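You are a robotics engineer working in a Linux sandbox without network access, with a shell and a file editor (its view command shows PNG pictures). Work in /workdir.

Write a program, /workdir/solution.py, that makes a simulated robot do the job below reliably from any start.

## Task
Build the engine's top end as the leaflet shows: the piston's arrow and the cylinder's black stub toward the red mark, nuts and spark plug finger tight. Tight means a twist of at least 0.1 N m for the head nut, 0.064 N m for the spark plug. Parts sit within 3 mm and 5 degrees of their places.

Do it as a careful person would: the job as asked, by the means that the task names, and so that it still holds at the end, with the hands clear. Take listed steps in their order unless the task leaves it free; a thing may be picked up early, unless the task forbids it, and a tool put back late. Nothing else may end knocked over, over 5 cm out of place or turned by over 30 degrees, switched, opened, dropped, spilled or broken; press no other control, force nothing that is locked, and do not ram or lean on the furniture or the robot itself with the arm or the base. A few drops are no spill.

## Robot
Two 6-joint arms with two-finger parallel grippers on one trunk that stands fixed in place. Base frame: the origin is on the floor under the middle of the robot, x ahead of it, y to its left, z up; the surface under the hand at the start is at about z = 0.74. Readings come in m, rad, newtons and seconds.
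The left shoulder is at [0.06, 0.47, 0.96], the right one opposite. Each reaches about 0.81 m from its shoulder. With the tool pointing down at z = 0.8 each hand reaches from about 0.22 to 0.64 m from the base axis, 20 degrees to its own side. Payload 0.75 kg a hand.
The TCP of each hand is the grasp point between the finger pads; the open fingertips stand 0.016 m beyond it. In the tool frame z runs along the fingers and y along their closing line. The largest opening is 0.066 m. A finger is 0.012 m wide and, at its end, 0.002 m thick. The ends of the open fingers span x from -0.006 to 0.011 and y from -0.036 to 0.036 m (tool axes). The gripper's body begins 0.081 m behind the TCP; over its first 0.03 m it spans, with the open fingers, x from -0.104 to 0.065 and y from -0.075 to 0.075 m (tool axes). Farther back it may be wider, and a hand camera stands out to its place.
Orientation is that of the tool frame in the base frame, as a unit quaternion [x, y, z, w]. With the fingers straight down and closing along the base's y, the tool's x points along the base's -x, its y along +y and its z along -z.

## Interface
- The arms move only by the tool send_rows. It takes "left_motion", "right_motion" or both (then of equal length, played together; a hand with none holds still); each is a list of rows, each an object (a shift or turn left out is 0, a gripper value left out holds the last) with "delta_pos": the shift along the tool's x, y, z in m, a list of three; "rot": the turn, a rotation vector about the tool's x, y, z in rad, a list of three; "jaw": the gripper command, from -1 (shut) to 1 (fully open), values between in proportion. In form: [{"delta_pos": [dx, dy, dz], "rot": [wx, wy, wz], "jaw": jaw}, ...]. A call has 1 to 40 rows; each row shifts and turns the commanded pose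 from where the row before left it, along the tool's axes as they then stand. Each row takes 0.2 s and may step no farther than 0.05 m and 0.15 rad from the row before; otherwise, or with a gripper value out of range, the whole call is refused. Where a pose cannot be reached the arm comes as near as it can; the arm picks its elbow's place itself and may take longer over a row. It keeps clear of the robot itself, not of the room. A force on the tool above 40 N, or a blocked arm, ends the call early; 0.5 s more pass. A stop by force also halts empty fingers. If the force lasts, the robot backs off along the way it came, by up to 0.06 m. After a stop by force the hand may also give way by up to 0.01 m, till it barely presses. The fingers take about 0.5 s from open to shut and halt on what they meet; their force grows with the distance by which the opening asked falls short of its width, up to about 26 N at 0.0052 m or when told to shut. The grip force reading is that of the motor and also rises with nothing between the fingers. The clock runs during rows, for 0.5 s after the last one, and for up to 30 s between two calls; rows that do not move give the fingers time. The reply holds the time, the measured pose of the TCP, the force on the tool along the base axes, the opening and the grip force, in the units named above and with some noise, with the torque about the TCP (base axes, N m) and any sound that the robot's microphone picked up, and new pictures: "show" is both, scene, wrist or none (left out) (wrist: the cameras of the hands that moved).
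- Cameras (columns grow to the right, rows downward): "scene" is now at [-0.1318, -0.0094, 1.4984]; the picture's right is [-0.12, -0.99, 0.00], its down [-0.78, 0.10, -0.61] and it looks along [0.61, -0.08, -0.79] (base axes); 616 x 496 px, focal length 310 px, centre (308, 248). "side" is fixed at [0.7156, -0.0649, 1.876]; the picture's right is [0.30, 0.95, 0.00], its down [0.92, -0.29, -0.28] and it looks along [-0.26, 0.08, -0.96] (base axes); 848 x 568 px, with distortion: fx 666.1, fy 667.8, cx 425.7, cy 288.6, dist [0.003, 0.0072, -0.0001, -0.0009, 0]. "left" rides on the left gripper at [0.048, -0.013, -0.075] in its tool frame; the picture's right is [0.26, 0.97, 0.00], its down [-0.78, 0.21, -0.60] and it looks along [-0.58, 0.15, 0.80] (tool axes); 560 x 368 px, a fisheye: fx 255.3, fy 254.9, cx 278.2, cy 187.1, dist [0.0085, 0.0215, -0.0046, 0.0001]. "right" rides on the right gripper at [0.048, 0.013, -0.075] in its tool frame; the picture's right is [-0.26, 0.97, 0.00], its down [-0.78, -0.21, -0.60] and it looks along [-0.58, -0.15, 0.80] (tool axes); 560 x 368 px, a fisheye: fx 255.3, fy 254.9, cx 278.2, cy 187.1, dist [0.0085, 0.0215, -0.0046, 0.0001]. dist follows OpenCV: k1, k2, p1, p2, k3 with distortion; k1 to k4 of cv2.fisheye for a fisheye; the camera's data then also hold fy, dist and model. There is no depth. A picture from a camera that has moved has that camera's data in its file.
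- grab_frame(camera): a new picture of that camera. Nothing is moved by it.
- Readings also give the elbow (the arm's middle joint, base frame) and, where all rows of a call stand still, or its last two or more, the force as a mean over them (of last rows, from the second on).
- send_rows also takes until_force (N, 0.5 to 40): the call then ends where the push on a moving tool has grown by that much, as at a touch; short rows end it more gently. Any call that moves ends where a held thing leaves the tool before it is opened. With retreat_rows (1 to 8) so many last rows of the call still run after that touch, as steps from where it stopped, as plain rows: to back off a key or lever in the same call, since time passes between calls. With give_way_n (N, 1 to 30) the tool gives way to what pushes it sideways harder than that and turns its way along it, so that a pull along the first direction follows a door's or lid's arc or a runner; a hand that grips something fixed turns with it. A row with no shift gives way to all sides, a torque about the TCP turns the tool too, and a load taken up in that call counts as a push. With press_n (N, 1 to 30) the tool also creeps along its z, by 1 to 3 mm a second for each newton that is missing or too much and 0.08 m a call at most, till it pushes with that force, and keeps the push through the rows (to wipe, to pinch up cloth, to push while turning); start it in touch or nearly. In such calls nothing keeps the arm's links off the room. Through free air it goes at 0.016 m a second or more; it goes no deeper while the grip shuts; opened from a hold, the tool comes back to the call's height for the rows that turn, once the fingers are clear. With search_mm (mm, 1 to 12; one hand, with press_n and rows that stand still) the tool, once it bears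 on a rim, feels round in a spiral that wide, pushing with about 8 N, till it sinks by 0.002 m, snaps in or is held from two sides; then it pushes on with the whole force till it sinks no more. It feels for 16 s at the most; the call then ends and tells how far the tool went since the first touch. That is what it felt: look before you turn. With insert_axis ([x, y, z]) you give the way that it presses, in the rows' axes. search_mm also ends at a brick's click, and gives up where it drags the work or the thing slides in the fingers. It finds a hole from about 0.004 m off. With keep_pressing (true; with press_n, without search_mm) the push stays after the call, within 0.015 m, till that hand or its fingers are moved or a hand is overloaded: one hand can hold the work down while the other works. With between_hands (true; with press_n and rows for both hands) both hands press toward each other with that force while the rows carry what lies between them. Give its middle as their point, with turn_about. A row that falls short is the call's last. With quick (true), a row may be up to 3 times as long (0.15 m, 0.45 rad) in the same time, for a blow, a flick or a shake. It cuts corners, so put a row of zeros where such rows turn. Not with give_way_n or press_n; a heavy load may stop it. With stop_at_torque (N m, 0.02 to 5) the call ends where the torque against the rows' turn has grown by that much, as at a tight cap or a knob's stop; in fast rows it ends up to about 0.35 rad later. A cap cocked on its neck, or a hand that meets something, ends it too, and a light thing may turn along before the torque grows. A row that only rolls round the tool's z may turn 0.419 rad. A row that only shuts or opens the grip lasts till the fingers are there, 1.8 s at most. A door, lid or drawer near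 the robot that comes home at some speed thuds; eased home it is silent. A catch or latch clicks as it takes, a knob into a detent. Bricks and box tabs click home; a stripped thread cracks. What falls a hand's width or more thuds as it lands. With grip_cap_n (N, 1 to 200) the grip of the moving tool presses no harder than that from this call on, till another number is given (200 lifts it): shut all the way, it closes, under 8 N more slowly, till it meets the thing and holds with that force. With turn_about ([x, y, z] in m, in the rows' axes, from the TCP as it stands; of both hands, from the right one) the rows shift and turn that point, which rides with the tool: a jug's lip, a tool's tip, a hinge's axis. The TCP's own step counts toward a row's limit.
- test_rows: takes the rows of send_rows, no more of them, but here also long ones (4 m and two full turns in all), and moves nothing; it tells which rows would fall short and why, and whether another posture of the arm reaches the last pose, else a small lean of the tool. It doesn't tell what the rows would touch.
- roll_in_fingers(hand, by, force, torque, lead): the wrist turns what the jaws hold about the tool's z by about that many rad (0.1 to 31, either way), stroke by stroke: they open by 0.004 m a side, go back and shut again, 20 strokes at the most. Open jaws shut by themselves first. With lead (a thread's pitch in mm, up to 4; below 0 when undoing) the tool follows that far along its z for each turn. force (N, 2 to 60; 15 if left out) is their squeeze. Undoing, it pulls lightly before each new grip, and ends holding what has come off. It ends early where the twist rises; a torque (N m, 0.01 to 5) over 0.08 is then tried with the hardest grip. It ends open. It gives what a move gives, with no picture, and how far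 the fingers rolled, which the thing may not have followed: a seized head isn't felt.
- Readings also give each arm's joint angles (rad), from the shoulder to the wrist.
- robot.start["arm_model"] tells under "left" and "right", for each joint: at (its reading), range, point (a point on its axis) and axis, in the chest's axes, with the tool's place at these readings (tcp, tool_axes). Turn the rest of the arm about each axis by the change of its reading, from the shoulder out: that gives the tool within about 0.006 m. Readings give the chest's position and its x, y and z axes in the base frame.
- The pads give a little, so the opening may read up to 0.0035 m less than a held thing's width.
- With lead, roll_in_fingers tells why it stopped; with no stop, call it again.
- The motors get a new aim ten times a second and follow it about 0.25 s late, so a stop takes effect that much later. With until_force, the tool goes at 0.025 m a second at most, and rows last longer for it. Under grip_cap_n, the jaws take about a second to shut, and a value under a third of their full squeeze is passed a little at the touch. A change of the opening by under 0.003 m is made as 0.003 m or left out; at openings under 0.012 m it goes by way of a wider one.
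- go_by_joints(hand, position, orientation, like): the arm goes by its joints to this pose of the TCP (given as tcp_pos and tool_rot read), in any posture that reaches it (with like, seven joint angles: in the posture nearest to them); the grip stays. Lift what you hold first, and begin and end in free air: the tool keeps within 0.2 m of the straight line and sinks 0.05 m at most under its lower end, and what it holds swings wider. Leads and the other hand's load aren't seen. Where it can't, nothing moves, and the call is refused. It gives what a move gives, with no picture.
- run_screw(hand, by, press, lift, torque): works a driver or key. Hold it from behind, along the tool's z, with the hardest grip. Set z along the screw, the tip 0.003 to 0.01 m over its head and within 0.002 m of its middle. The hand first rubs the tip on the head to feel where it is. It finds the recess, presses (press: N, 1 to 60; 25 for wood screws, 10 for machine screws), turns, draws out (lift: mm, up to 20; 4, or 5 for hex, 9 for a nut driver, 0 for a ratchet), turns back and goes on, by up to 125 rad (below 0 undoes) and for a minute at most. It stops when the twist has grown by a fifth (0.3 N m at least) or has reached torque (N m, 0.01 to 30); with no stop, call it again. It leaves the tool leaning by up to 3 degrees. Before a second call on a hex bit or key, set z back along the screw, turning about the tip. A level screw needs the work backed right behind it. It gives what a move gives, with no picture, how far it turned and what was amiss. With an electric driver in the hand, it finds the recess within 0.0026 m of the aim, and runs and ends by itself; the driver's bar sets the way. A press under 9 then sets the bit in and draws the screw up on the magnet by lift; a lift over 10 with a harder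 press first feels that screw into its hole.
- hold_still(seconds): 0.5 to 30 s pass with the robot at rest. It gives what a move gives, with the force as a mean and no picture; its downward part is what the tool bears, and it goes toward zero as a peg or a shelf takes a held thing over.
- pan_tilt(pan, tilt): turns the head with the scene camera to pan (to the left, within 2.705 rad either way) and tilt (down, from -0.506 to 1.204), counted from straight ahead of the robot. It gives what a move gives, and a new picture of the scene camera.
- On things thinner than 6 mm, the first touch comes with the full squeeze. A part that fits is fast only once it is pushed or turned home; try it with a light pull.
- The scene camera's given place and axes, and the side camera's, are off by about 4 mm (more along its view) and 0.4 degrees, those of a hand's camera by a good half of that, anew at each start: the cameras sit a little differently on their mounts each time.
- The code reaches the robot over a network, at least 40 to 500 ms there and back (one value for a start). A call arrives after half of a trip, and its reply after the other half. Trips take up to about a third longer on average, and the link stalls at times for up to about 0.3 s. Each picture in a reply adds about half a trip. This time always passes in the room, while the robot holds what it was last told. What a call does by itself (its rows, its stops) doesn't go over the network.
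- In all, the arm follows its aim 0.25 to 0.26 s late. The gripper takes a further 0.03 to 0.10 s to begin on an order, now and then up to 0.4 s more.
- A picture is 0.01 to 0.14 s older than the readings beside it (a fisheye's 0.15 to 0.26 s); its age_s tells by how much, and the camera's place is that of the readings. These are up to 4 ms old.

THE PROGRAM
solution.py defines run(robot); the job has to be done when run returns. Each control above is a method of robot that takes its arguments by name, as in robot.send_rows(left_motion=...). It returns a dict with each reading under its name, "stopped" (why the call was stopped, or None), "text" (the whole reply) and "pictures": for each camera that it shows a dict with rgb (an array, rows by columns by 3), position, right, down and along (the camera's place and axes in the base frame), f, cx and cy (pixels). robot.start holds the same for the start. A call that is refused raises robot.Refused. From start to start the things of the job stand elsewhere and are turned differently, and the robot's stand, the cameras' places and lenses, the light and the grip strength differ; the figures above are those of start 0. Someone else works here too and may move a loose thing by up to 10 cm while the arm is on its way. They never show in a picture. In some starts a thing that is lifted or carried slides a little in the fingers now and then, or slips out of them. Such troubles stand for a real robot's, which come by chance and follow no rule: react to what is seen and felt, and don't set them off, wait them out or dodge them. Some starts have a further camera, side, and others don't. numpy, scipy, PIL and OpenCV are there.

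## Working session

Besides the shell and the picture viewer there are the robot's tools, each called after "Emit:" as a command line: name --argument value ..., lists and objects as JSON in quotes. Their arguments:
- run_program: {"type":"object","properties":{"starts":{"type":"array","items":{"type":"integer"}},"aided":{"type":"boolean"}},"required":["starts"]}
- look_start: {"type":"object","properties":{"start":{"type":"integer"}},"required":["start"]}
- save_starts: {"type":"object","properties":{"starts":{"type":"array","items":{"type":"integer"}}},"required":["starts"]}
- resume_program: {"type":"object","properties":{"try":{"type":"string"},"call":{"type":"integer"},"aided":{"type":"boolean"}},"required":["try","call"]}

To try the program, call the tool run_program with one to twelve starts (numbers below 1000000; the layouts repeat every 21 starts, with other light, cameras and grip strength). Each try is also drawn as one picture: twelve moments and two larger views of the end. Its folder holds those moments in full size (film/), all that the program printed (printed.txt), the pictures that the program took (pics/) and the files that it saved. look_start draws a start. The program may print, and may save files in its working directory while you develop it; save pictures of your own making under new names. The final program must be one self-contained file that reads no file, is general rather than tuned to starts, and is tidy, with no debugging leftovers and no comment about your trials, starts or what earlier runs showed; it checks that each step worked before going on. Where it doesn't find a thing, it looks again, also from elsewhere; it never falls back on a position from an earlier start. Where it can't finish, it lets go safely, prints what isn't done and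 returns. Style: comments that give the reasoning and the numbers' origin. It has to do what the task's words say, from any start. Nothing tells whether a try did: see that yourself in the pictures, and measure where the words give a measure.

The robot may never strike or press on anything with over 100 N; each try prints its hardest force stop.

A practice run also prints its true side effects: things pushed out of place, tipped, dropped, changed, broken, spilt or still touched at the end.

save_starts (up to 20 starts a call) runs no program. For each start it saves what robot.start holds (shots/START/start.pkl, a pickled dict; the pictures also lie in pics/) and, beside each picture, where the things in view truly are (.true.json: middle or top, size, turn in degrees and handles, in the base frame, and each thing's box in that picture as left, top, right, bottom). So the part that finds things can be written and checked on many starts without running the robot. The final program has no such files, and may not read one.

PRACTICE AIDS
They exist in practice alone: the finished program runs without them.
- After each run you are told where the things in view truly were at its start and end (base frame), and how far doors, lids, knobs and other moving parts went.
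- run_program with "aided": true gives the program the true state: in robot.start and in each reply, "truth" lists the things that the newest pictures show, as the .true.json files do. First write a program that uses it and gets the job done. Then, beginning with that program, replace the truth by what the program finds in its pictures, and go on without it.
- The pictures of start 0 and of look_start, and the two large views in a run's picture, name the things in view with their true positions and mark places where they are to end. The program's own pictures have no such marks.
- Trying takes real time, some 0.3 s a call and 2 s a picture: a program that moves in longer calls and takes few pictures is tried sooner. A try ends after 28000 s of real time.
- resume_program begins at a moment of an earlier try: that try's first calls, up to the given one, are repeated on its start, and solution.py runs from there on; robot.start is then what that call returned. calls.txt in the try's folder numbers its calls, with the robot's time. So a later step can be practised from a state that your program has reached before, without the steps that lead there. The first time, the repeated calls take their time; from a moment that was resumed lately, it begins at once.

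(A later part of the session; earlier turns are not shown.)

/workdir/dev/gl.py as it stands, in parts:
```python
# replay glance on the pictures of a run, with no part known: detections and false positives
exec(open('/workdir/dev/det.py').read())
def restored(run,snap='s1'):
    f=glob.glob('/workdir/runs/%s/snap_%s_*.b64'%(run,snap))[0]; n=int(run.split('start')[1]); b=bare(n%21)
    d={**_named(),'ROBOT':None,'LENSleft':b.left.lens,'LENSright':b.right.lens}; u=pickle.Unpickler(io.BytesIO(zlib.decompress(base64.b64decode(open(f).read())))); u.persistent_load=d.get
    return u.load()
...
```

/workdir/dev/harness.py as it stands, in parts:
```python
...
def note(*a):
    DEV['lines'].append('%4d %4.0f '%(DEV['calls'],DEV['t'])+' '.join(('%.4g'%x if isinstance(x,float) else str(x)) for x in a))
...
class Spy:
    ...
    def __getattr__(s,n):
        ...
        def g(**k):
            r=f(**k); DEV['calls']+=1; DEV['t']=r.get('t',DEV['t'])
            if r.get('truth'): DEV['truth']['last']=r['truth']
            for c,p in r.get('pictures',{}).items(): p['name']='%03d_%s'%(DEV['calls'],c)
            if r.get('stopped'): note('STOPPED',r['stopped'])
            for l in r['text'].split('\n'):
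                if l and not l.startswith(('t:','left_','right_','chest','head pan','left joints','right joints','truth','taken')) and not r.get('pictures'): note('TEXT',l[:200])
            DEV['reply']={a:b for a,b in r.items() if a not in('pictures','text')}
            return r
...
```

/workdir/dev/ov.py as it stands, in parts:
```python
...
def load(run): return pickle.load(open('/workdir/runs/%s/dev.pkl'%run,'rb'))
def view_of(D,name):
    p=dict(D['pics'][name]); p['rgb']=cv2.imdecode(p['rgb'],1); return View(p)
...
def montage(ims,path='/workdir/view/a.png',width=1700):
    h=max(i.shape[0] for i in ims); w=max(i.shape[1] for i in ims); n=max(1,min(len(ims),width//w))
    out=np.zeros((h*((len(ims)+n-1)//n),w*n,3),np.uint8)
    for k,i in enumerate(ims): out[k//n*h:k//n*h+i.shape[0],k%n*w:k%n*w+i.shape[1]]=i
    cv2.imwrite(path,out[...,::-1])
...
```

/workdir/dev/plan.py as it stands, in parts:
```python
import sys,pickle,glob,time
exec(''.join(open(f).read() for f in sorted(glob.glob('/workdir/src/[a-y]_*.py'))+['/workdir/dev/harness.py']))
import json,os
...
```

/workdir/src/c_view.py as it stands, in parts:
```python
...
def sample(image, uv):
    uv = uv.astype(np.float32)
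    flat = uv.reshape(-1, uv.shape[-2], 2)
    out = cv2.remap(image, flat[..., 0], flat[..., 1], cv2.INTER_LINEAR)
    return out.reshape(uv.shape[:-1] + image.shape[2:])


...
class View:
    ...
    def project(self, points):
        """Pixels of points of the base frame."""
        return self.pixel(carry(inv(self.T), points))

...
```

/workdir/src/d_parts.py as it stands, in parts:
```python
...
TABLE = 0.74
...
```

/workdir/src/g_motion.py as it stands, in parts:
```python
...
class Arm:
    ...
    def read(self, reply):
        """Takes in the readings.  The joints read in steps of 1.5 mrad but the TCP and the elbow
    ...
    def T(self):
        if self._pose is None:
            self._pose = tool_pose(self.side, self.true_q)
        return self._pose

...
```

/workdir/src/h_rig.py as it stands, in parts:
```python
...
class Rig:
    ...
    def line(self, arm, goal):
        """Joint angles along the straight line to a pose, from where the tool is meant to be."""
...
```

Emit:
run_program --starts '[0,1,2,5,10,12,17,20]' --aided true

```text
start 0: the program ran to its end; ended at 3165 s after 1142 calls; force stops 2, the hardest at 40 N; side effects: none; picture: runs/016_start0/film.png
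truly, at the start (base frame, m): piston middle [0.623, 0.086, 0.757], turned 2.0 degrees; wrist pin middle [0.37, 0.187, 0.766], turned -89.0 degrees; green base gasket middle [0.365, 0.307, 0.763], turned -89.0 degrees; finned cylinder middle [0.565, 0.273, 0.772], turned -53.0 degrees; copper head gasket middle [0.481, -0.289, 0.763], turned -67.0 degrees; cylinder head middle [0.56, -0.207, 0.761], turned -33.0 degrees; head nut middle [0.322, -0.069, 0.748], turned 29.0 degrees; head nut middle [0.682, -0.305, 0.748], turned -70.0 degrees; head nut middle [0.417, 0.0, 0.756], turned 157.0 degrees; head nut middle [0.474, -0.446, 0.748], turned -158.0 degrees; spark plug middle [0.291, -0.333, 0.748], turned -49.0 degrees; piston parts board middle [0.421, 0.248, 0.752], turned -89.0 degrees; head parts board middle [0.555, -0.322, 0.753], turned -67.0 degrees
truly, at the end (base frame, m): piston middle [0.463, -0.045, 0.866], turned -90.0 degrees; wrist pin middle [0.465, -0.045, 0.865], turned -90.0 degrees; green base gasket middle [0.463, -0.046, 0.833], turned 90.0 degrees; finned cylinder middle [0.463, -0.05, 0.86], turned -91.0 degrees; copper head gasket middle [0.463, -0.045, 0.888], turned 90.0 degrees; cylinder head middle [0.463, -0.045, 0.9], turned 90.0 degrees; head nut middle [0.483, -0.071, 0.912], turned -3.0 degrees; head nut middle [0.483, -0.019, 0.912], turned -9.0 degrees; head nut middle [0.442, -0.019, 0.912], turned 173.0 degrees; head nut middle [0.442, -0.071, 0.912], turned 161.0 degrees; spark plug middle [0.463, -0.045, 0.93], turned -60.0 degrees; piston parts board middle [0.421, 0.248, 0.752], turned -89.0 degrees; head parts board middle [0.555, -0.322, 0.753], turned -67.0 degrees
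trouble: the piston has slipped out
trouble: the head has slipped out
nut tightened with about 0.38 N m
nut tightened with about 0.19 N m
nut tightened with about 0.26 N m
nut tightened with about 0.21 N m
plug tightened with about 0.29 N m
1142 3165 END cpu 196.1

start 1: the program ran to its end; ended at 1263 s after 425 calls; force stops 0; side effects: none; picture: runs/016_start1/film.png
truly, at the start (base frame, m): piston middle [0.375, -0.056, 0.761], turned -133.0 degrees; wrist pin middle [0.362, 0.216, 0.766], turned -113.0 degrees; green base gasket middle [0.406, 0.327, 0.763], turned -113.0 degrees; finned cylinder middle [0.55, 0.245, 0.777], turned -28.0 degrees; copper head gasket middle [0.382, -0.246, 0.763], turned -91.0 degrees; cylinder head middle [0.654, -0.357, 0.751], turned 68.0 degrees; head nut middle [0.305, -0.447, 0.748], turned -94.0 degrees; head nut middle [0.283, -0.272, 0.748], turned 51.0 degrees; head nut middle [0.315, -0.116, 0.748], turned 32.0 degrees; head nut middle [0.337, -0.493, 0.748], turned 68.0 degrees; spark plug middle [0.436, -0.148, 0.752], turned 119.0 degrees; piston parts board middle [0.434, 0.251, 0.752], turned -113.0 degrees; head parts board middle [0.436, -0.306, 0.753], turned -91.0 degrees
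truly, at the end (base frame, m): piston middle [0.463, -0.046, 0.866], turned -89.0 degrees; wrist pin middle [0.446, -0.046, 0.865], turned 93.0 degrees; green base gasket middle [0.463, -0.045, 0.833], turned -90.0 degrees; finned cylinder middle [0.55, 0.245, 0.777], turned -28.0 degrees; copper head gasket middle [0.382, -0.246, 0.763], turned -91.0 degrees; cylinder head middle [0.654, -0.357, 0.751], turned 68.0 degrees; head nut middle [0.305, -0.447, 0.748], turned -94.0 degrees; head nut middle [0.283, -0.272, 0.748], turned 51.0 degrees; head nut middle [0.315, -0.116, 0.748], turned 32.0 degrees; head nut middle [0.337, -0.493, 0.748], turned 68.0 degrees; spark plug middle [0.436, -0.148, 0.752], turned 119.0 degrees; head parts board middle [0.436, -0.306, 0.753], turned -91.0 degrees; piston parts board middle [0.434, 0.25, 0.752], turned -113.0 degrees
trouble: the pin doesn't go in
trouble: the pin isn't to be seen on the engine
trouble: the pin isn't to be found
trouble: the pin isn't to be found
GAVE UP the wrist pin
 425 1263 END cpu 129

start 2: the program ran to its end; ended at 1517 s after 574 calls; force stops 0; side effects: te barrel on the floor; picture: runs/016_start2/film.png
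truly, at the start (base frame, m): piston middle [0.428, 0.025, 0.757], turned -112.0 degrees; wrist pin middle [0.469, 0.16, 0.766], turned -102.0 degrees; green base gasket middle [0.49, 0.278, 0.763], turned -102.0 degrees; finned cylinder middle [0.468, 0.108, 0.777], turned -12.0 degrees; copper head gasket middle [0.569, -0.244, 0.763], turned -87.0 degrees; cylinder head middle [0.7, -0.278, 0.761], turned 141.0 degrees; head nut middle [0.402, -0.046, 0.748], turned 133.0 degrees; head nut middle [0.393, -0.11, 0.748], turned 85.0 degrees; head nut middle [0.486, -0.312, 0.748], turned 67.0 degrees; head nut middle [0.637, -0.364, 0.758], turned 143.0 degrees; spark plug middle [0.465, -0.077, 0.748], turned -44.0 degrees; piston parts board middle [0.532, 0.208, 0.752], turned -102.0 degrees
truly, at the end (base frame, m): piston middle [0.563, -0.045, 0.866], turned -91.0 degrees; wrist pin middle [0.565, -0.045, 0.865], turned -91.0 degrees; green base gasket middle [0.563, -0.045, 0.833], turned -90.0 degrees; finned cylinder middle [0.492, 0.213, 0.027], turned 88.0 degrees; copper head gasket middle [0.569, -0.244, 0.763], turned -87.0 degrees; cylinder head middle [0.7, -0.278, 0.761], turned 141.0 degrees; head nut middle [0.402, -0.046, 0.748], turned 133.0 degrees; head nut middle [0.393, -0.11, 0.748], turned 85.0 degrees; head nut middle [0.486, -0.312, 0.748], turned 67.0 degrees; head nut middle [0.637, -0.364, 0.758], turned 143.0 degrees; spark plug middle [0.465, -0.077, 0.748], turned -44.0 degrees; piston parts board middle [0.532, 0.208, 0.752], turned -102.0 degrees; head parts board middle [0.627, -0.301, 0.753], turned -87.0 degrees
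trouble: the cylinder isn't to be found
trouble: the cylinder isn't to be found
trouble: the cylinder isn't to be found
trouble: the cylinder isn't to be found
GAVE UP the cylinder
 574 1517 END cpu 184

start 5: the program ran to its end; ended at 3144 s after 1052 calls; force stops 7, the hardest at 40 N; side effects: none; picture: runs/016_start5/film.png
truly, at the start (base frame, m): piston middle [0.399, 0.377, 0.757], turned -17.0 degrees; wrist pin middle [0.396, 0.15, 0.766], turned -90.0 degrees; green base gasket middle [0.393, 0.27, 0.763], turned -90.0 degrees; finned cylinder middle [0.579, 0.101, 0.773], turned 3.0 degrees; copper head gasket middle [0.428, -0.244, 0.763], turned -92.0 degrees; cylinder head middle [0.309, -0.238, 0.751], turned 65.0 degrees; head nut middle [0.346, -0.142, 0.748], turned -14.0 degrees; head nut middle [0.406, -0.507, 0.748], turned -86.0 degrees; head nut middle [0.462, -0.419, 0.758], turned -65.0 degrees; head nut middle [0.442, -0.491, 0.748], turned 167.0 degrees; spark plug middle [0.595, -0.426, 0.748], turned 54.0 degrees; piston parts board middle [0.448, 0.21, 0.752], turned -90.0 degrees; head parts board middle [0.481, -0.306, 0.753], turned -92.0 degrees
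truly, at the end (base frame, m): piston middle [0.464, -0.044, 0.866], turned -90.0 degrees; wrist pin middle [0.465, -0.045, 0.865], turned -90.0 degrees; green base gasket middle [0.463, -0.045, 0.833], turned 90.0 degrees; finned cylinder middle [0.464, -0.049, 0.86], turned -90.0 degrees; copper head gasket middle [0.463, -0.046, 0.888], turned -90.0 degrees; cylinder head middle [0.463, -0.045, 0.9], turned -90.0 degrees; head nut middle [0.442, -0.071, 0.912], turned -64.0 degrees; head nut middle [0.483, -0.019, 0.912], turned 88.0 degrees; head nut middle [0.483, -0.071, 0.912], turned 112.0 degrees; head nut middle [0.442, -0.019, 0.912], turned -6.0 degrees; spark plug middle [0.463, -0.045, 0.93], turned -61.0 degrees; head parts board middle [0.481, -0.306, 0.753], turned -92.0 degrees; piston parts board middle [0.448, 0.21, 0.752], turned -90.0 degrees
nut tightened with about -0.02 N m
nut tightened with about 0.27 N m
nut tightened with about 0.26 N m
nut tightened with about 0.30 N m
plug tightened with about 0.31 N m
1052 3144 END cpu 171.8

start 10: the program ran to its end; ended at 2255 s after 821 calls; force stops 0; side effects: none; picture: runs/016_start10/film.png
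truly, at the start (base frame, m): piston middle [0.626, -0.064, 0.757], turned 34.0 degrees; wrist pin middle [0.369, 0.094, 0.766], turned -112.0 degrees; green base gasket middle [0.411, 0.206, 0.763], turned -112.0 degrees; finned cylinder middle [0.575, 0.105, 0.772], turned -25.0 degrees; copper head gasket middle [0.393, -0.34, 0.763], turned -90.0 degrees; cylinder head middle [0.469, -0.557, 0.751], turned 4.0 degrees; head nut middle [0.571, -0.419, 0.748], turned -88.0 degrees; head nut middle [0.363, -0.238, 0.748], turned 100.0 degrees; head nut middle [0.295, -0.362, 0.748], turned 50.0 degrees; head nut middle [0.295, -0.46, 0.748], turned -69.0 degrees; spark plug middle [0.487, -0.26, 0.748], turned -174.0 degrees; piston parts board middle [0.44, 0.13, 0.752], turned -112.0 degrees; head parts board middle [0.448, -0.4, 0.753], turned -90.0 degrees
truly, at the end (base frame, m): piston middle [0.463, -0.145, 0.866], turned -88.0 degrees; wrist pin middle [0.464, -0.145, 0.865], turned -90.0 degrees; green base gasket middle [0.464, -0.145, 0.833], turned -90.0 degrees; finned cylinder middle [0.463, -0.14, 0.86], turned 90.0 degrees; copper head gasket middle [0.463, -0.145, 0.888], turned -90.0 degrees; cylinder head middle [0.464, -0.145, 0.9], turned -90.0 degrees; head nut middle [0.529, -0.381, 0.757], turned -96.0 degrees; head nut middle [0.483, -0.171, 0.912], turned 49.0 degrees; head nut middle [0.442, -0.119, 0.912], turned -133.0 degrees; head nut middle [0.442, -0.171, 0.912], turned 133.0 degrees; spark plug middle [0.487, -0.26, 0.748], turned -174.0 degrees; head parts board middle [0.448, -0.4, 0.753], turned -90.0 degrees; folded blue t-shirt middle [0.48, 0.704, 0.769], turned -89.0 degrees; folded blue t-shirt middle [0.488, 0.695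, 0.749], turned -91.0 degrees; piston parts board middle [0.438, 0.129, 0.752], turned -111.0 degrees
nut tightened with about 0.31 N m
nut tightened with about 0.29 N m
nut tightened with about 0.25 N m
trouble: the fingers missed the nut
trouble: the fingers missed the nut
trouble: the fingers missed the nut
trouble: the nut has slipped out
GAVE UP head nut 4
 821 2255 END cpu 167

start 12: the program ran to its end; ended at 2802 s after 934 calls; force stops 0; side effects: none; picture: runs/016_start12/film.png
truly, at the start (base frame, m): piston middle [0.285, 0.04, 0.763], turned 90.0 degrees; wrist pin middle [0.351, 0.094, 0.766], turned -96.0 degrees; green base gasket middle [0.36, 0.214, 0.763], turned -96.0 degrees; finned cylinder middle [0.485, 0.267, 0.776], turned -107.0 degrees; copper head gasket middle [0.477, -0.361, 0.763], turned -104.0 degrees; cylinder head middle [0.563, -0.432, 0.761], turned -125.0 degrees; head nut middle [0.513, -0.571, 0.747], turned 156.0 degrees; head nut middle [0.544, -0.205, 0.748], turned -180.0 degrees; head nut middle [0.424, -0.297, 0.747], turned -106.0 degrees; head nut middle [0.359, -0.318, 0.748], turned 78.0 degrees; spark plug middle [0.504, -0.283, 0.748], turned 34.0 degrees; head parts board middle [0.516, -0.433, 0.753], turned -104.0 degrees; folded blue t-shirt middle [0.48, 0.704, 0.769], turned -89.0 degrees; folded blue t-shirt middle [0.488, 0.695, 0.749], turned -91.0 degrees; piston parts board middle [0.409, 0.149, 0.752], turned -96.0 degrees
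truly, at the end (base frame, m): piston middle [0.463, -0.146, 0.866], turned -90.0 degrees; wrist pin middle [0.465, -0.145, 0.865], turned -92.0 degrees; green base gasket middle [0.462, -0.145, 0.833], turned 90.0 degrees; finned cylinder middle [0.463, -0.14, 0.86], turned 90.0 degrees; copper head gasket middle [0.463, -0.145, 0.888], turned 90.0 degrees; cylinder head middle [0.464, -0.146, 0.9], turned -90.0 degrees; head nut middle [0.471, -0.549, 0.748], turned -17.0 degrees; head nut middle [0.442, -0.119, 0.912], turned 167.0 degrees; head nut middle [0.442, -0.171, 0.912], turned -168.0 degrees; head nut middle [0.483, -0.171, 0.912], turned -141.0 degrees; spark plug middle [0.504, -0.283, 0.748], turned 34.0 degrees; head parts board middle [0.516, -0.432, 0.753], turned -104.0 degrees; piston parts board middle [0.409, 0.149, 0.752], turned -96.0 degrees; folded blue t-shirt middle [0.48, 0.704, 0.769], turned -89.0 degrees; folded blue t-shirt middle [0.488, 0.695, 0.749], turned -91.0 degrees
nut tightened with about 0.28 N m
nut tightened with about 0.30 N m
nut tightened with about 0.36 N m
trouble: the fingers missed the nut
trouble: the fingers missed the nut
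trouble: the fingers missed the nut
trouble: the fingers missed the nut
GAVE UP head nut 4
 934 2802 END cpu 202.9

start 17: the program ran to its end; ended at 1041 s after 419 calls; force stops 9, the hardest at 40 N; side effects: te barrel on the floor; picture: runs/016_start17/film.png
truly, at the start (base frame, m): piston middle [0.427, -0.085, 0.757], turned 19.0 degrees; wrist pin middle [0.491, 0.146, 0.766], turned -85.0 degrees; green base gasket middle [0.479, 0.265, 0.763], turned -85.0 degrees; finned cylinder middle [0.692, 0.206, 0.767], turned 90.0 degrees; copper head gasket middle [0.579, -0.229, 0.763], turned -92.0 degrees; cylinder head middle [0.76, -0.252, 0.758], turned -117.0 degrees; head nut middle [0.466, -0.227, 0.748], turned -114.0 degrees; head nut middle [0.516, -0.12, 0.756], turned -93.0 degrees; head nut middle [0.403, -0.35, 0.748], turned 13.0 degrees; head nut middle [0.385, -0.142, 0.748], turned -104.0 degrees; spark plug middle [0.689, -0.26, 0.758], turned 55.0 degrees; piston parts board middle [0.538, 0.21, 0.752], turned -85.0 degrees; head parts board middle [0.632, -0.291, 0.753], turned -92.0 degrees
truly, at the end (base frame, m): piston middle [0.563, -0.046, 0.866], turned -90.0 degrees; wrist pin middle [0.565, -0.045, 0.865], turned -90.0 degrees; green base gasket middle [0.563, -0.044, 0.833], turned -90.0 degrees; finned cylinder middle [0.132, 0.347, 0.045], turned 76.0 degrees; copper head gasket middle [0.579, -0.229, 0.763], turned -92.0 degrees; cylinder head middle [0.76, -0.252, 0.758], turned -117.0 degrees; head nut middle [0.466, -0.227, 0.748], turned -114.0 degrees; head nut middle [0.516, -0.12, 0.756], turned -93.0 degrees; head nut middle [0.403, -0.35, 0.748], turned 13.0 degrees; head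 nut middle [0.385, -0.142, 0.748], turned -104.0 degrees; spark plug middle [0.689, -0.26, 0.758], turned 55.0 degrees; piston parts board middle [0.48, 0.207, 0.752], turned -94.0 degrees; head parts board middle [0.632, -0.291, 0.753], turned -92.0 degrees
trouble: the left arm is stopped on its way
trouble: the left arm is stopped on its way
trouble: the cylinder isn't to be found
trouble: the cylinder isn't to be found
GAVE UP the cylinder
 419 1041 END cpu 131.8

start 20: the program ran to its end; ended at 729 s after 275 calls; force stops 0; side effects: none; picture: runs/016_start20/film.png
truly, at the start (base frame, m): piston middle [0.622, -0.167, 0.757], turned 131.0 degrees; wrist pin middle [0.505, 0.143, 0.766], turned -90.0 degrees; green base gasket middle [0.502, 0.263, 0.763], turned -90.0 degrees; finned cylinder middle [0.663, 0.305, 0.776], turned -104.0 degrees; copper head gasket middle [0.474, -0.263, 0.763], turned -90.0 degrees; cylinder head middle [0.351, -0.465, 0.751], turned 158.0 degrees; head nut middle [0.392, -0.262, 0.748], turned 140.0 degrees; head nut middle [0.473, -0.137, 0.756], turned -47.0 degrees; head nut middle [0.467, -0.348, 0.758], turned 20.0 degrees; head nut middle [0.528, -0.03, 0.756], turned 169.0 degrees; spark plug middle [0.524, -0.452, 0.748], turned 104.0 degrees; head parts board middle [0.529, -0.323, 0.753], turned -90.0 degrees; piston parts board middle [0.557, 0.203, 0.752], turned -90.0 degrees
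truly, at the end (base frame, m): piston middle [0.422, -0.151, 0.757], turned 110.0 degrees; wrist pin middle [0.505, 0.143, 0.766], turned -90.0 degrees; green base gasket middle [0.513, -0.094, 0.833], turned -90.0 degrees; finned cylinder middle [0.663, 0.305, 0.776], turned -104.0 degrees; copper head gasket middle [0.474, -0.263, 0.763], turned -90.0 degrees; cylinder head middle [0.351, -0.465, 0.751], turned 158.0 degrees; head nut middle [0.392, -0.262, 0.748], turned 140.0 degrees; head nut middle [0.473, -0.137, 0.756], turned -47.0 degrees; head nut middle [0.467, -0.348, 0.758], turned 20.0 degrees; head nut middle [0.528, -0.03, 0.756], turned 169.0 degrees; spark plug middle [0.524, -0.452, 0.748], turned 104.0 degrees; head parts board middle [0.529, -0.323, 0.753], turned -90.0 degrees; piston parts board middle [0.557, 0.203, 0.752], turned -90.0 degrees; folded blue t-shirt middle [0.53, 0.754, 0.769], turned -89.0 degrees; folded blue t-shirt middle [0.538, 0.745, 0.749], turned -91.0 degrees
trouble: the piston has slipped out
trouble: the piston isn't to be found
trouble: the piston isn't to be found
trouble: the piston isn't to be found
GAVE UP the piston
 275  729 END cpu 110.5
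```

```bash
cd /workdir; cat > dev/n.sh <<'EOF'
#!/bin/bash
# n.sh run from to [all]
awk -v a=$2 -v b=$3 '$1>=a && $1<=b' /workdir/runs/$1/notes.txt | if [ -n "$4" ]; then grep -v "fit.*\(board\|hand [a-z]* 0\)"; else grep -v "  fit\|settle\|  hold"; fi | cut -c1-${W:-200}
EOF
chmod +x dev/n.sh; grep -n "=====\|put at\|plan cyl" runs/016_start2/notes.txt | cut -c1-220; grep -v "  fit\|settle\|  hold" runs/016_start17/notes.txt | awk '/===== the cyl/,0' | head -40 | cut -c1-220
```

```text
1:   0    0 ===== finding the parts
84:  51  143 ===== the base gasket
171: 121  340 ===== the piston
240: 162  460 ===== the wrist pin
289: 200  567 put at [-0.8 0.3 0.2 -0.2 -0.6 0.1]
372: 250  690 ===== the cylinder
 219  547 ===== the cylinder
 223  560   inspect 223_left cylinder 0.80 True [3.591 0.625]
 225  564   inspect 225_left cylinder 0.78 True [0.748 0.367]
 227  568 stub 227_left 1 0.9501 TRUE [-254.  127.   28.] yaw 90.0/89 tilt 0/0 est-true [ 2.  -6.9 -0.6]
 227  568 plan cylinder direct inf 2.354 [10.1, inf] -> 17.78 left (array([0.323, 0.004, 0.74 ]), -45) TRUE [-254.  127.   28.] yaw 90.0/89 tilt 0/0 est-true [ 2.  -6.9 -0.6]
 238  592 grip cylinder left at[29. -2. 43.] az-90 p25 width 0.0232 off [0.3 0.3 0.6 0.2 0.6 0.1] [-0.8 0.1 1.2 0.2 0.0 0.2] TRUE [-254.  126.   28.] yaw 88.0/90 tilt 0/0 est-true [ 2.6 -7.6 -0.4]
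 240  596 STOPPED stopped in row 3 (left hand): the force on the tool passed its limit at 40 N (the readings are from after the stop); the commanded pose is now the measured one
 240  596 TEXT stops so far: 1, the hardest at 40 N
 240  596 TEXT stopped in row 3 (left hand): the force on the tool passed its limit at 40 N (the readings are from after the stop); the commanded pose is now the measured one
 241  598 STOPPED stopped in row 6 (left hand): the force on the tool passed its limit at 40 N (the readings are from after the stop); the commanded pose is now the measured one
 241  598 TEXT stops so far: 2, the hardest at 40 N
 241  598 TEXT stopped in row 6 (left hand): the force on the tool passed its limit at 40 N (the readings are from after the stop); the commanded pose is now the measured one
 242  599 STOPPED stopped in row 4 (left hand): the force on the tool passed its limit at 40 N (the readings are from after the stop); the commanded pose is now the measured one
 242  599 TEXT stops so far: 3, the hardest at 40 N
 242  599 TEXT stopped in row 4 (left hand): the force on the tool passed its limit at 40 N (the readings are from after the stop); the commanded pose is now the measured one
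 243  601 STOPPED stopped in row 4 (left hand): the force on the tool passed its limit at 40 N (the readings are from after the stop); the commanded pose is now the measured one
 243  601 TEXT stops so far: 4, the hardest at 40 N
 243  601 TEXT stopped in row 4 (left hand): the force on the tool passed its limit at 40 N (the readings are from after the stop); the commanded pose is now the measured one
 244  603 STOPPED stopped in row 6 (left hand): the force on the tool passed its limit at 40 N (the readings are from after the stop); the commanded pose is now the measured one
 244  603 TEXT stops so far: 5, the hardest at 40 N
 244  603 TEXT stopped in row 6 (left hand): the force on the tool passed its limit at 40 N (the readings are from after the stop); the commanded pose is now the measured one
 244  603 TROUBLE the left arm is stopped on its way
 245  605 STOPPED stopped in row 4 (left hand): the force on the tool passed its limit at 40 N (the readings are from after the stop); the commanded pose is now the measured one
 245  605 TEXT stops so far: 6, the hardest at 40 N
 245  605 TEXT stopped in row 4 (left hand): the force on the tool passed its limit at 40 N (the readings are from after the stop); the commanded pose is now the measured one
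 246  606 STOPPED stopped in row 5 (left hand): the force on the tool passed its limit at 40 N (the readings are from after the stop); the commanded pose is now the measured one
 246  606 TEXT stops so far: 7, the hardest at 40 N
 246  606 TEXT stopped in row 5 (left hand): the force on the tool passed its limit at 40 N (the readings are from after the stop); the commanded pose is now the measured one
 247  608 STOPPED stopped in row 6 (left hand): the force on the tool passed its limit at 40 N (the readings are from after the stop); the commanded pose is now the measured one
 247  608 TEXT stops so far: 8, the hardest at 40 N
 247  608 TEXT stopped in row 6 (left hand): the force on the tool passed its limit at 40 N (the readings are from after the stop); the commanded pose is now the measured one
 247  608 TROUBLE the left arm is stopped on its way
 248  610 STOPPED stopped in row 5 (left hand): the force on the tool passed its limit at 40 N (the readings are from after the stop); the commanded pose is now the measured one
 248  610 TEXT stops so far: 9, the hardest at 40 N
 248  610 TEXT stopped in row 5 (left hand): the force on the tool passed its limit at 40 N (the readings are from after the stop); the commanded pose is now the measured one
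 249  617 TEXT stops so far: 9, the hardest at 40 N
 251  624 TEXT stops so far: 9, the hardest at 40 N
 252  628 TEXT stops so far: 9, the hardest at 40 N
 253  630 TEXT stops so far: 9, the hardest at 40 N
 253  630 put at [-1.1 4.7 3.5 0.3 1.2 -0.1]
```

View /workdir/runs/016_start17/film.png

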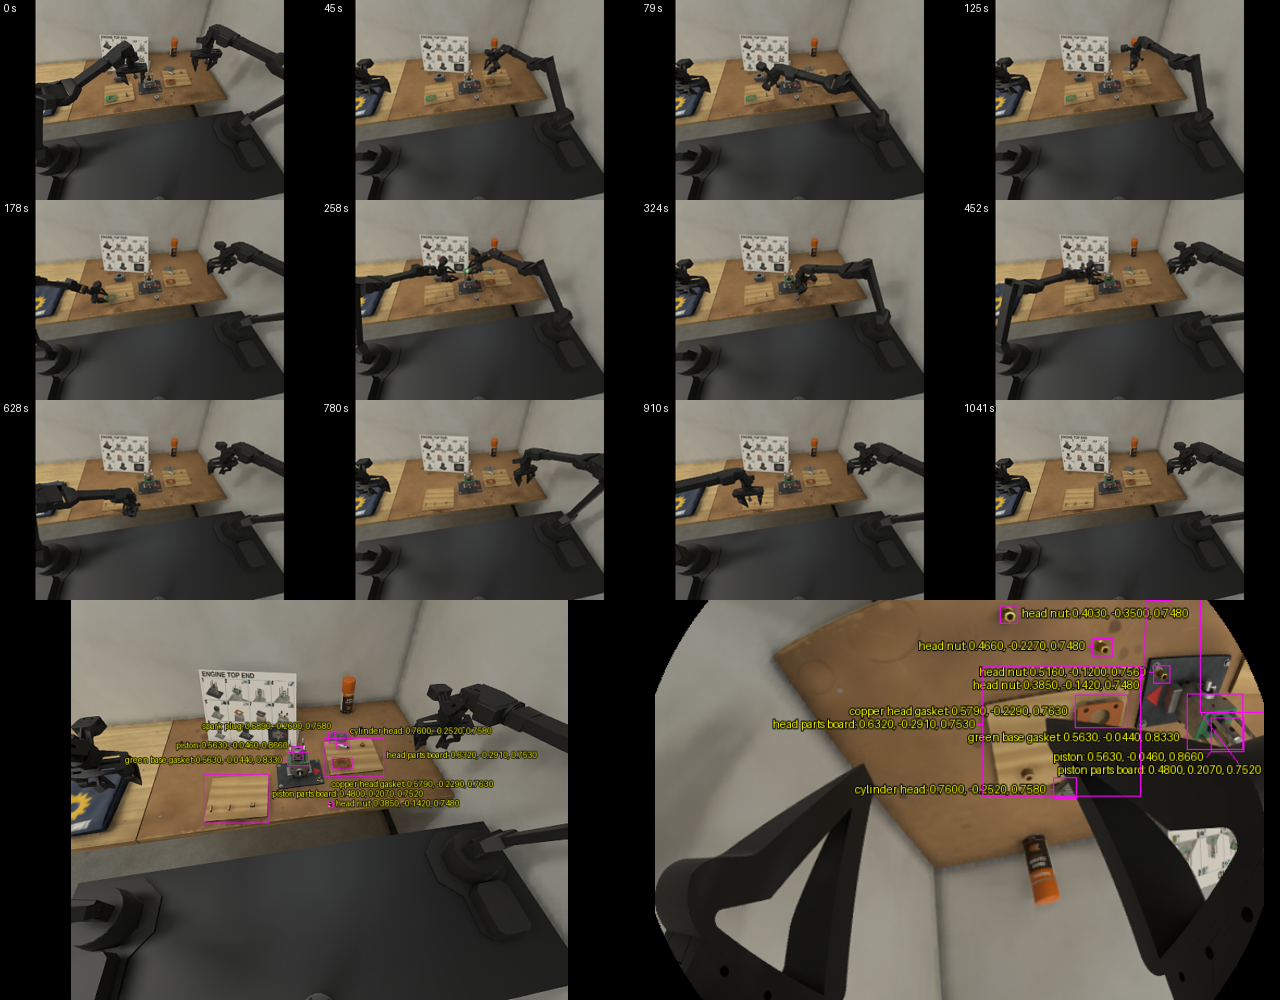

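```bash
cd /workdir && python - <<'EOF'
p='/workdir/dev/harness.py'; s=open(p).read()
s=s.replace("if r.get('stopped'): note('STOPPED',r['stopped'])","if r.get('stopped'): note('STOPPED',r['stopped'][:70],r['left_contact_force'],r['right_contact_force'])")
s=s.replace("'truth','taken'))","'truth','taken','stops so far','stopped in row'))")
open(p,'w').write(s)
EOF
cat > /tmp/b.py <<'EOF'
exec(open('/workdir/dev/gl.py').read().split("LOG=[]")[0])
for r in sorted(glob.glob('runs/01[56]_*')):
    j=restored(r[5:]); print(r[5:],j.bounds[0],j.engine.T[:2,3])
D=load('016_start17')
for s in D['sends']:
    if 236<=s['call']<=250: print(s['call'],s['rows'],s['T'][:3,3],s['reply']['left_contact_force'],s['reply']['left_grip_width'],s['q'],s['aim']-s['q'])
EOF
python /tmp/b.py
```

```text
015_start0 [ 0.252 -0.614] [ 0.47  -0.044]
015_start1 [ 0.253 -0.615] [ 0.463 -0.048]
015_start10 [ 0.251 -0.73 ] [ 0.463 -0.146]
015_start12 [ 0.253 -0.714] [ 0.469 -0.143]
015_start14 [ 0.252 -0.674] [ 0.466 -0.098]
015_start16 [ 0.251 -0.718] [ 0.456 -0.146]
015_start17 [ 0.256 -0.617] [ 0.564 -0.046]
015_start2 [ 0.251 -0.624] [ 0.566 -0.042]
015_start20 [ 0.31  -0.661] [ 0.51 -0.1 ]
015_start5 [ 0.254 -0.618] [ 0.467 -0.042]
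015_start6 [ 0.248 -0.615] [ 0.464 -0.039]
015_start9 [ 0.253 -0.619] [ 0.465 -0.045]
016_start0 [ 0.252 -0.614] [ 0.47  -0.044]
016_start1 [ 0.253 -0.615] [ 0.463 -0.048]
016_start10 [ 0.251 -0.73 ] [ 0.463 -0.146]
016_start12 [ 0.252 -0.714] [ 0.469 -0.143]
016_start17 [ 0.255 -0.617] [ 0.564 -0.046]
016_start2 [ 0.251 -0.624] [ 0.566 -0.042]
016_start20 [ 0.31 -0.66] [ 0.51 -0.1 ]
016_start5 [ 0.254 -0.618] [ 0.467 -0.042]
236 8 [0.692 0.229 0.798] [-26.5, 10.5, 3.1] 0.0366 [-0.403  1.181  0.517  0.164  1.057 -0.422] [ 0.001  0.003  0.01   0.016 -0.014 -0.005]
237 1 [0.693 0.228 0.798] [24.4, -10.4, 6.9] 0.0232 [-0.404  1.178  0.525  0.169  1.043 -0.424] [ 0.001  0.005  0.002  0.011 -0.    -0.003]
238 2 [0.693 0.228 0.798] [21.2, -9.1, 5.9] 0.0232 [-0.404  1.178  0.525  0.171  1.043 -0.426] [ 0.002  0.005  0.002  0.009 -0.    -0.001]
239 9 [0.69  0.23  0.805] [16.8, -7.5, -11.2] 0.0232 [-0.401  1.176  0.498  0.158  1.093 -0.409] [ 0.001 -0.049 -0.012  0.011 -0.     0.001]
240 7 [0.687 0.231 0.803] [-30.4, 13.9, -1.1] 0.0229 [-0.401  1.171  0.515  0.16   1.093 -0.412] [0. 0. 0. 0. 0. 0.]
241 11 [0.686 0.234 0.802] [-22.5, 10.1, -0.2] 0.0229 [-0.401  1.157  0.546  0.17   1.079 -0.408] [0. 0. 0. 0. 0. 0.]
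242 31 [0.678 0.236 0.806] [-29.9, 11.8, 0.0] 0.0229 [-0.403  1.13   0.578  0.168  1.106 -0.403] [0. 0. 0. 0. 0. 0.]
243 52 [0.675 0.238 0.803] [-6.4, 3.1, -0.4] 0.0229 [-0.403  1.123  0.599  0.169  1.11  -0.397] [0. 0. 0. 0. 0. 0.]
244 68 [0.666 0.242 0.803] [14.4, -6.3, 0.6] 0.0229 [-0.403  1.119  0.599  0.168  1.161 -0.387] [0. 0. 0. 0. 0. 0.]
245 26 [0.648 0.228 0.809] [-17.8, 10.2, 0.3] 0.0229 [-0.44   1.097  0.614  0.18   1.225 -0.368] [0. 0. 0. 0. 0. 0.]
246 35 [0.638 0.229 0.807] [0.0, 0.3, -1.0] 0.0229 [-0.448  1.093  0.624  0.183  1.264 -0.374] [0. 0. 0. 0. 0. 0.]
247 47 [0.63 0.23 0.81] [12.9, -7.3, -1.1] 0.0226 [-0.453  1.09   0.617  0.184  1.311 -0.372] [0. 0. 0. 0. 0. 0.]
248 21 [0.618 0.229 0.817] [-28.8, 13.0, -1.6] 0.0226 [-0.458  1.073  0.621  0.164  1.374 -0.511] [0. 0. 0. 0. 0. 0.]
249 33 [0.309 0.11  0.825] [8.9, -19.1, -9.7] 0.0226 [-1.106  0.668  1.439  0.319  1.374 -2.446] [-0.    -0.038 -0.017 -0.023  0.021  0.011]
250 1 [0.309 0.11  0.825] [9.5, -17.7, -9.9] 0.0226 [-1.106  0.668  1.439  0.319  1.374 -2.446] [ 0.    -0.037 -0.017 -0.023  0.022  0.011]
```

```bash
cd /workdir && cat > /tmp/b.py <<'EOF'
exec(open('/workdir/dev/det.py').read())
ims=[]
for r in ('016_start17','016_start2','016_start20','016_start0'):
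    D=load(r); f=[f for f in D['fits'] if 'scene' in f['pic']][-1]; v=view_of(D,f['pic']); v.T=f['cam']
    x,y=np.meshgrid(np.arange(0.6,0.15,-0.0012),np.arange(0.45,-0.75,-0.0015),indexing='ij'); im=sample(v.soft,v.project(np.dstack([x,y,x*0+TABLE]))).astype(np.uint8).copy()
    for xx in (0.25,0.3,0.35): cv2.line(im,(0,int((0.6-xx)/0.0012)),(40,int((0.6-xx)/0.0012)),(0,255,0),1)
    cv2.putText(im,r,(4,14),0,0.5,(255,255,0),1); ims.append(im)
montage(ims)
EOF
python /tmp/b.py; for s in 0 5; do grep -B2 STOPPED runs/016_start$s/notes.txt | grep -v "TEXT\|^--" | cut -c1-130; done
```

```text
 107  258   settle left 3 calls True [-0.5 -0.4 1.0 0.0 0.2 0.2]
 109  261 grip piston left at[ 2. -0. 27.] az-10 p50 width 0.0345 off [-0.5 -0.5 -1.0 -0.1 0.2 -0.1] [-1.1 0.6 -0.3 -0.1 0.1 -0.1]
 112  269 STOPPED stopped in row 14 (left hand): the held thing left the tool; the commanded pose is now the measured one
 259  612   fit 259_left cylinder 0.49 n192 s2.2  [0.6 0.0 -1.9 -0.1 -0.6 0.6]
 259  612   hold [0.488 0.481]  [0.6 0.0 -1.8 -0.1 -0.6 0.6]
 261  617 STOPPED stopped in row 9 (left hand): the force on the tool passed its limit at 40 N (the readings are from after the st
 262  619 STOPPED stopped in row 9 (left hand): the force on the tool passed its limit at 40 N (the readings are from after the st
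 423 1056 grip head right at[-1.  0.  8.] az180 p30 width 0.0578 off [-0.0 -0.5 -0.1 -0.4 0.1 -0.5] [-0.5 -0.1 0.5 -0.4 0.1 -0.4] 
 424 1058 STOPPED stopped in row 7 (right hand): the held thing left the tool; the commanded pose is now the measured one
 319  824   fit 319_left cylinder 0.61 n138 s2.6  [0.8 -0.3 -1.1 0.3 0.0 0.0]
 319  824   hold [0.679 0.687]  [-0.1 0.2 -0.3 0.4 0.2 -0.5]
 321  832 STOPPED stopped in row 10 (right hand): the force on the tool passed its limit at 40 N (the readings are from after the 
 322  834 STOPPED stopped in row 9 (right hand): the force on the tool passed its limit at 40 N (the readings are from after the s
 335  874   hold [0.705 0.707]  [-0.1 0.2 -0.2 0.3 0.2 -0.5]
 335  874 align [1.1 0.9 0.6 -0.0 0.3 0.1] TRUE [ 10.  -3. 203.] yaw -90.0/-90 tilt 0/0 est-true [3.5 8.4 1.1]
 336  879 STOPPED stopped in row 12 (right hand): the force on the tool passed its limit at 40 N (the readings are from after the 
 337  881 STOPPED stopped in row 11 (right hand): the force on the tool passed its limit at 40 N (the readings are from after the 
 339  888 STOPPED stopped in row 13 (right hand): the force on the tool passed its limit at 40 N (the readings are from after the 
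 347  910   hold [0.711 0.713]  [0.1 0.2 -0.2 0.3 -0.1 -0.5]
 347  910 align [1.7 0.4 -0.2 -0.0 -0.4 -0.3] TRUE [ 10.  -3. 203.] yaw -90.0/-90 tilt 1/1 est-true [3.1 8.1 0.3]
 348  915 STOPPED stopped in row 12 (right hand): the force on the tool passed its limit at 40 N (the readings are from after the 
 850 2469   hold [0.644 0.657]  [0.1 -0.1 -2.0 0.7 -0.5 -0.0]
 850 2469 align [-0.1 0.4 -0.7 -0.4 0.2 -0.1] TRUE [-24.  18. 183.] yaw 110.0/-160 tilt 1/0 est-true [2.8 1.5 1.2]
 851 2471 STOPPED stopped in row 4 (right hand): the force on the tool passed its limit at 40 N (the readings are from after the s
```

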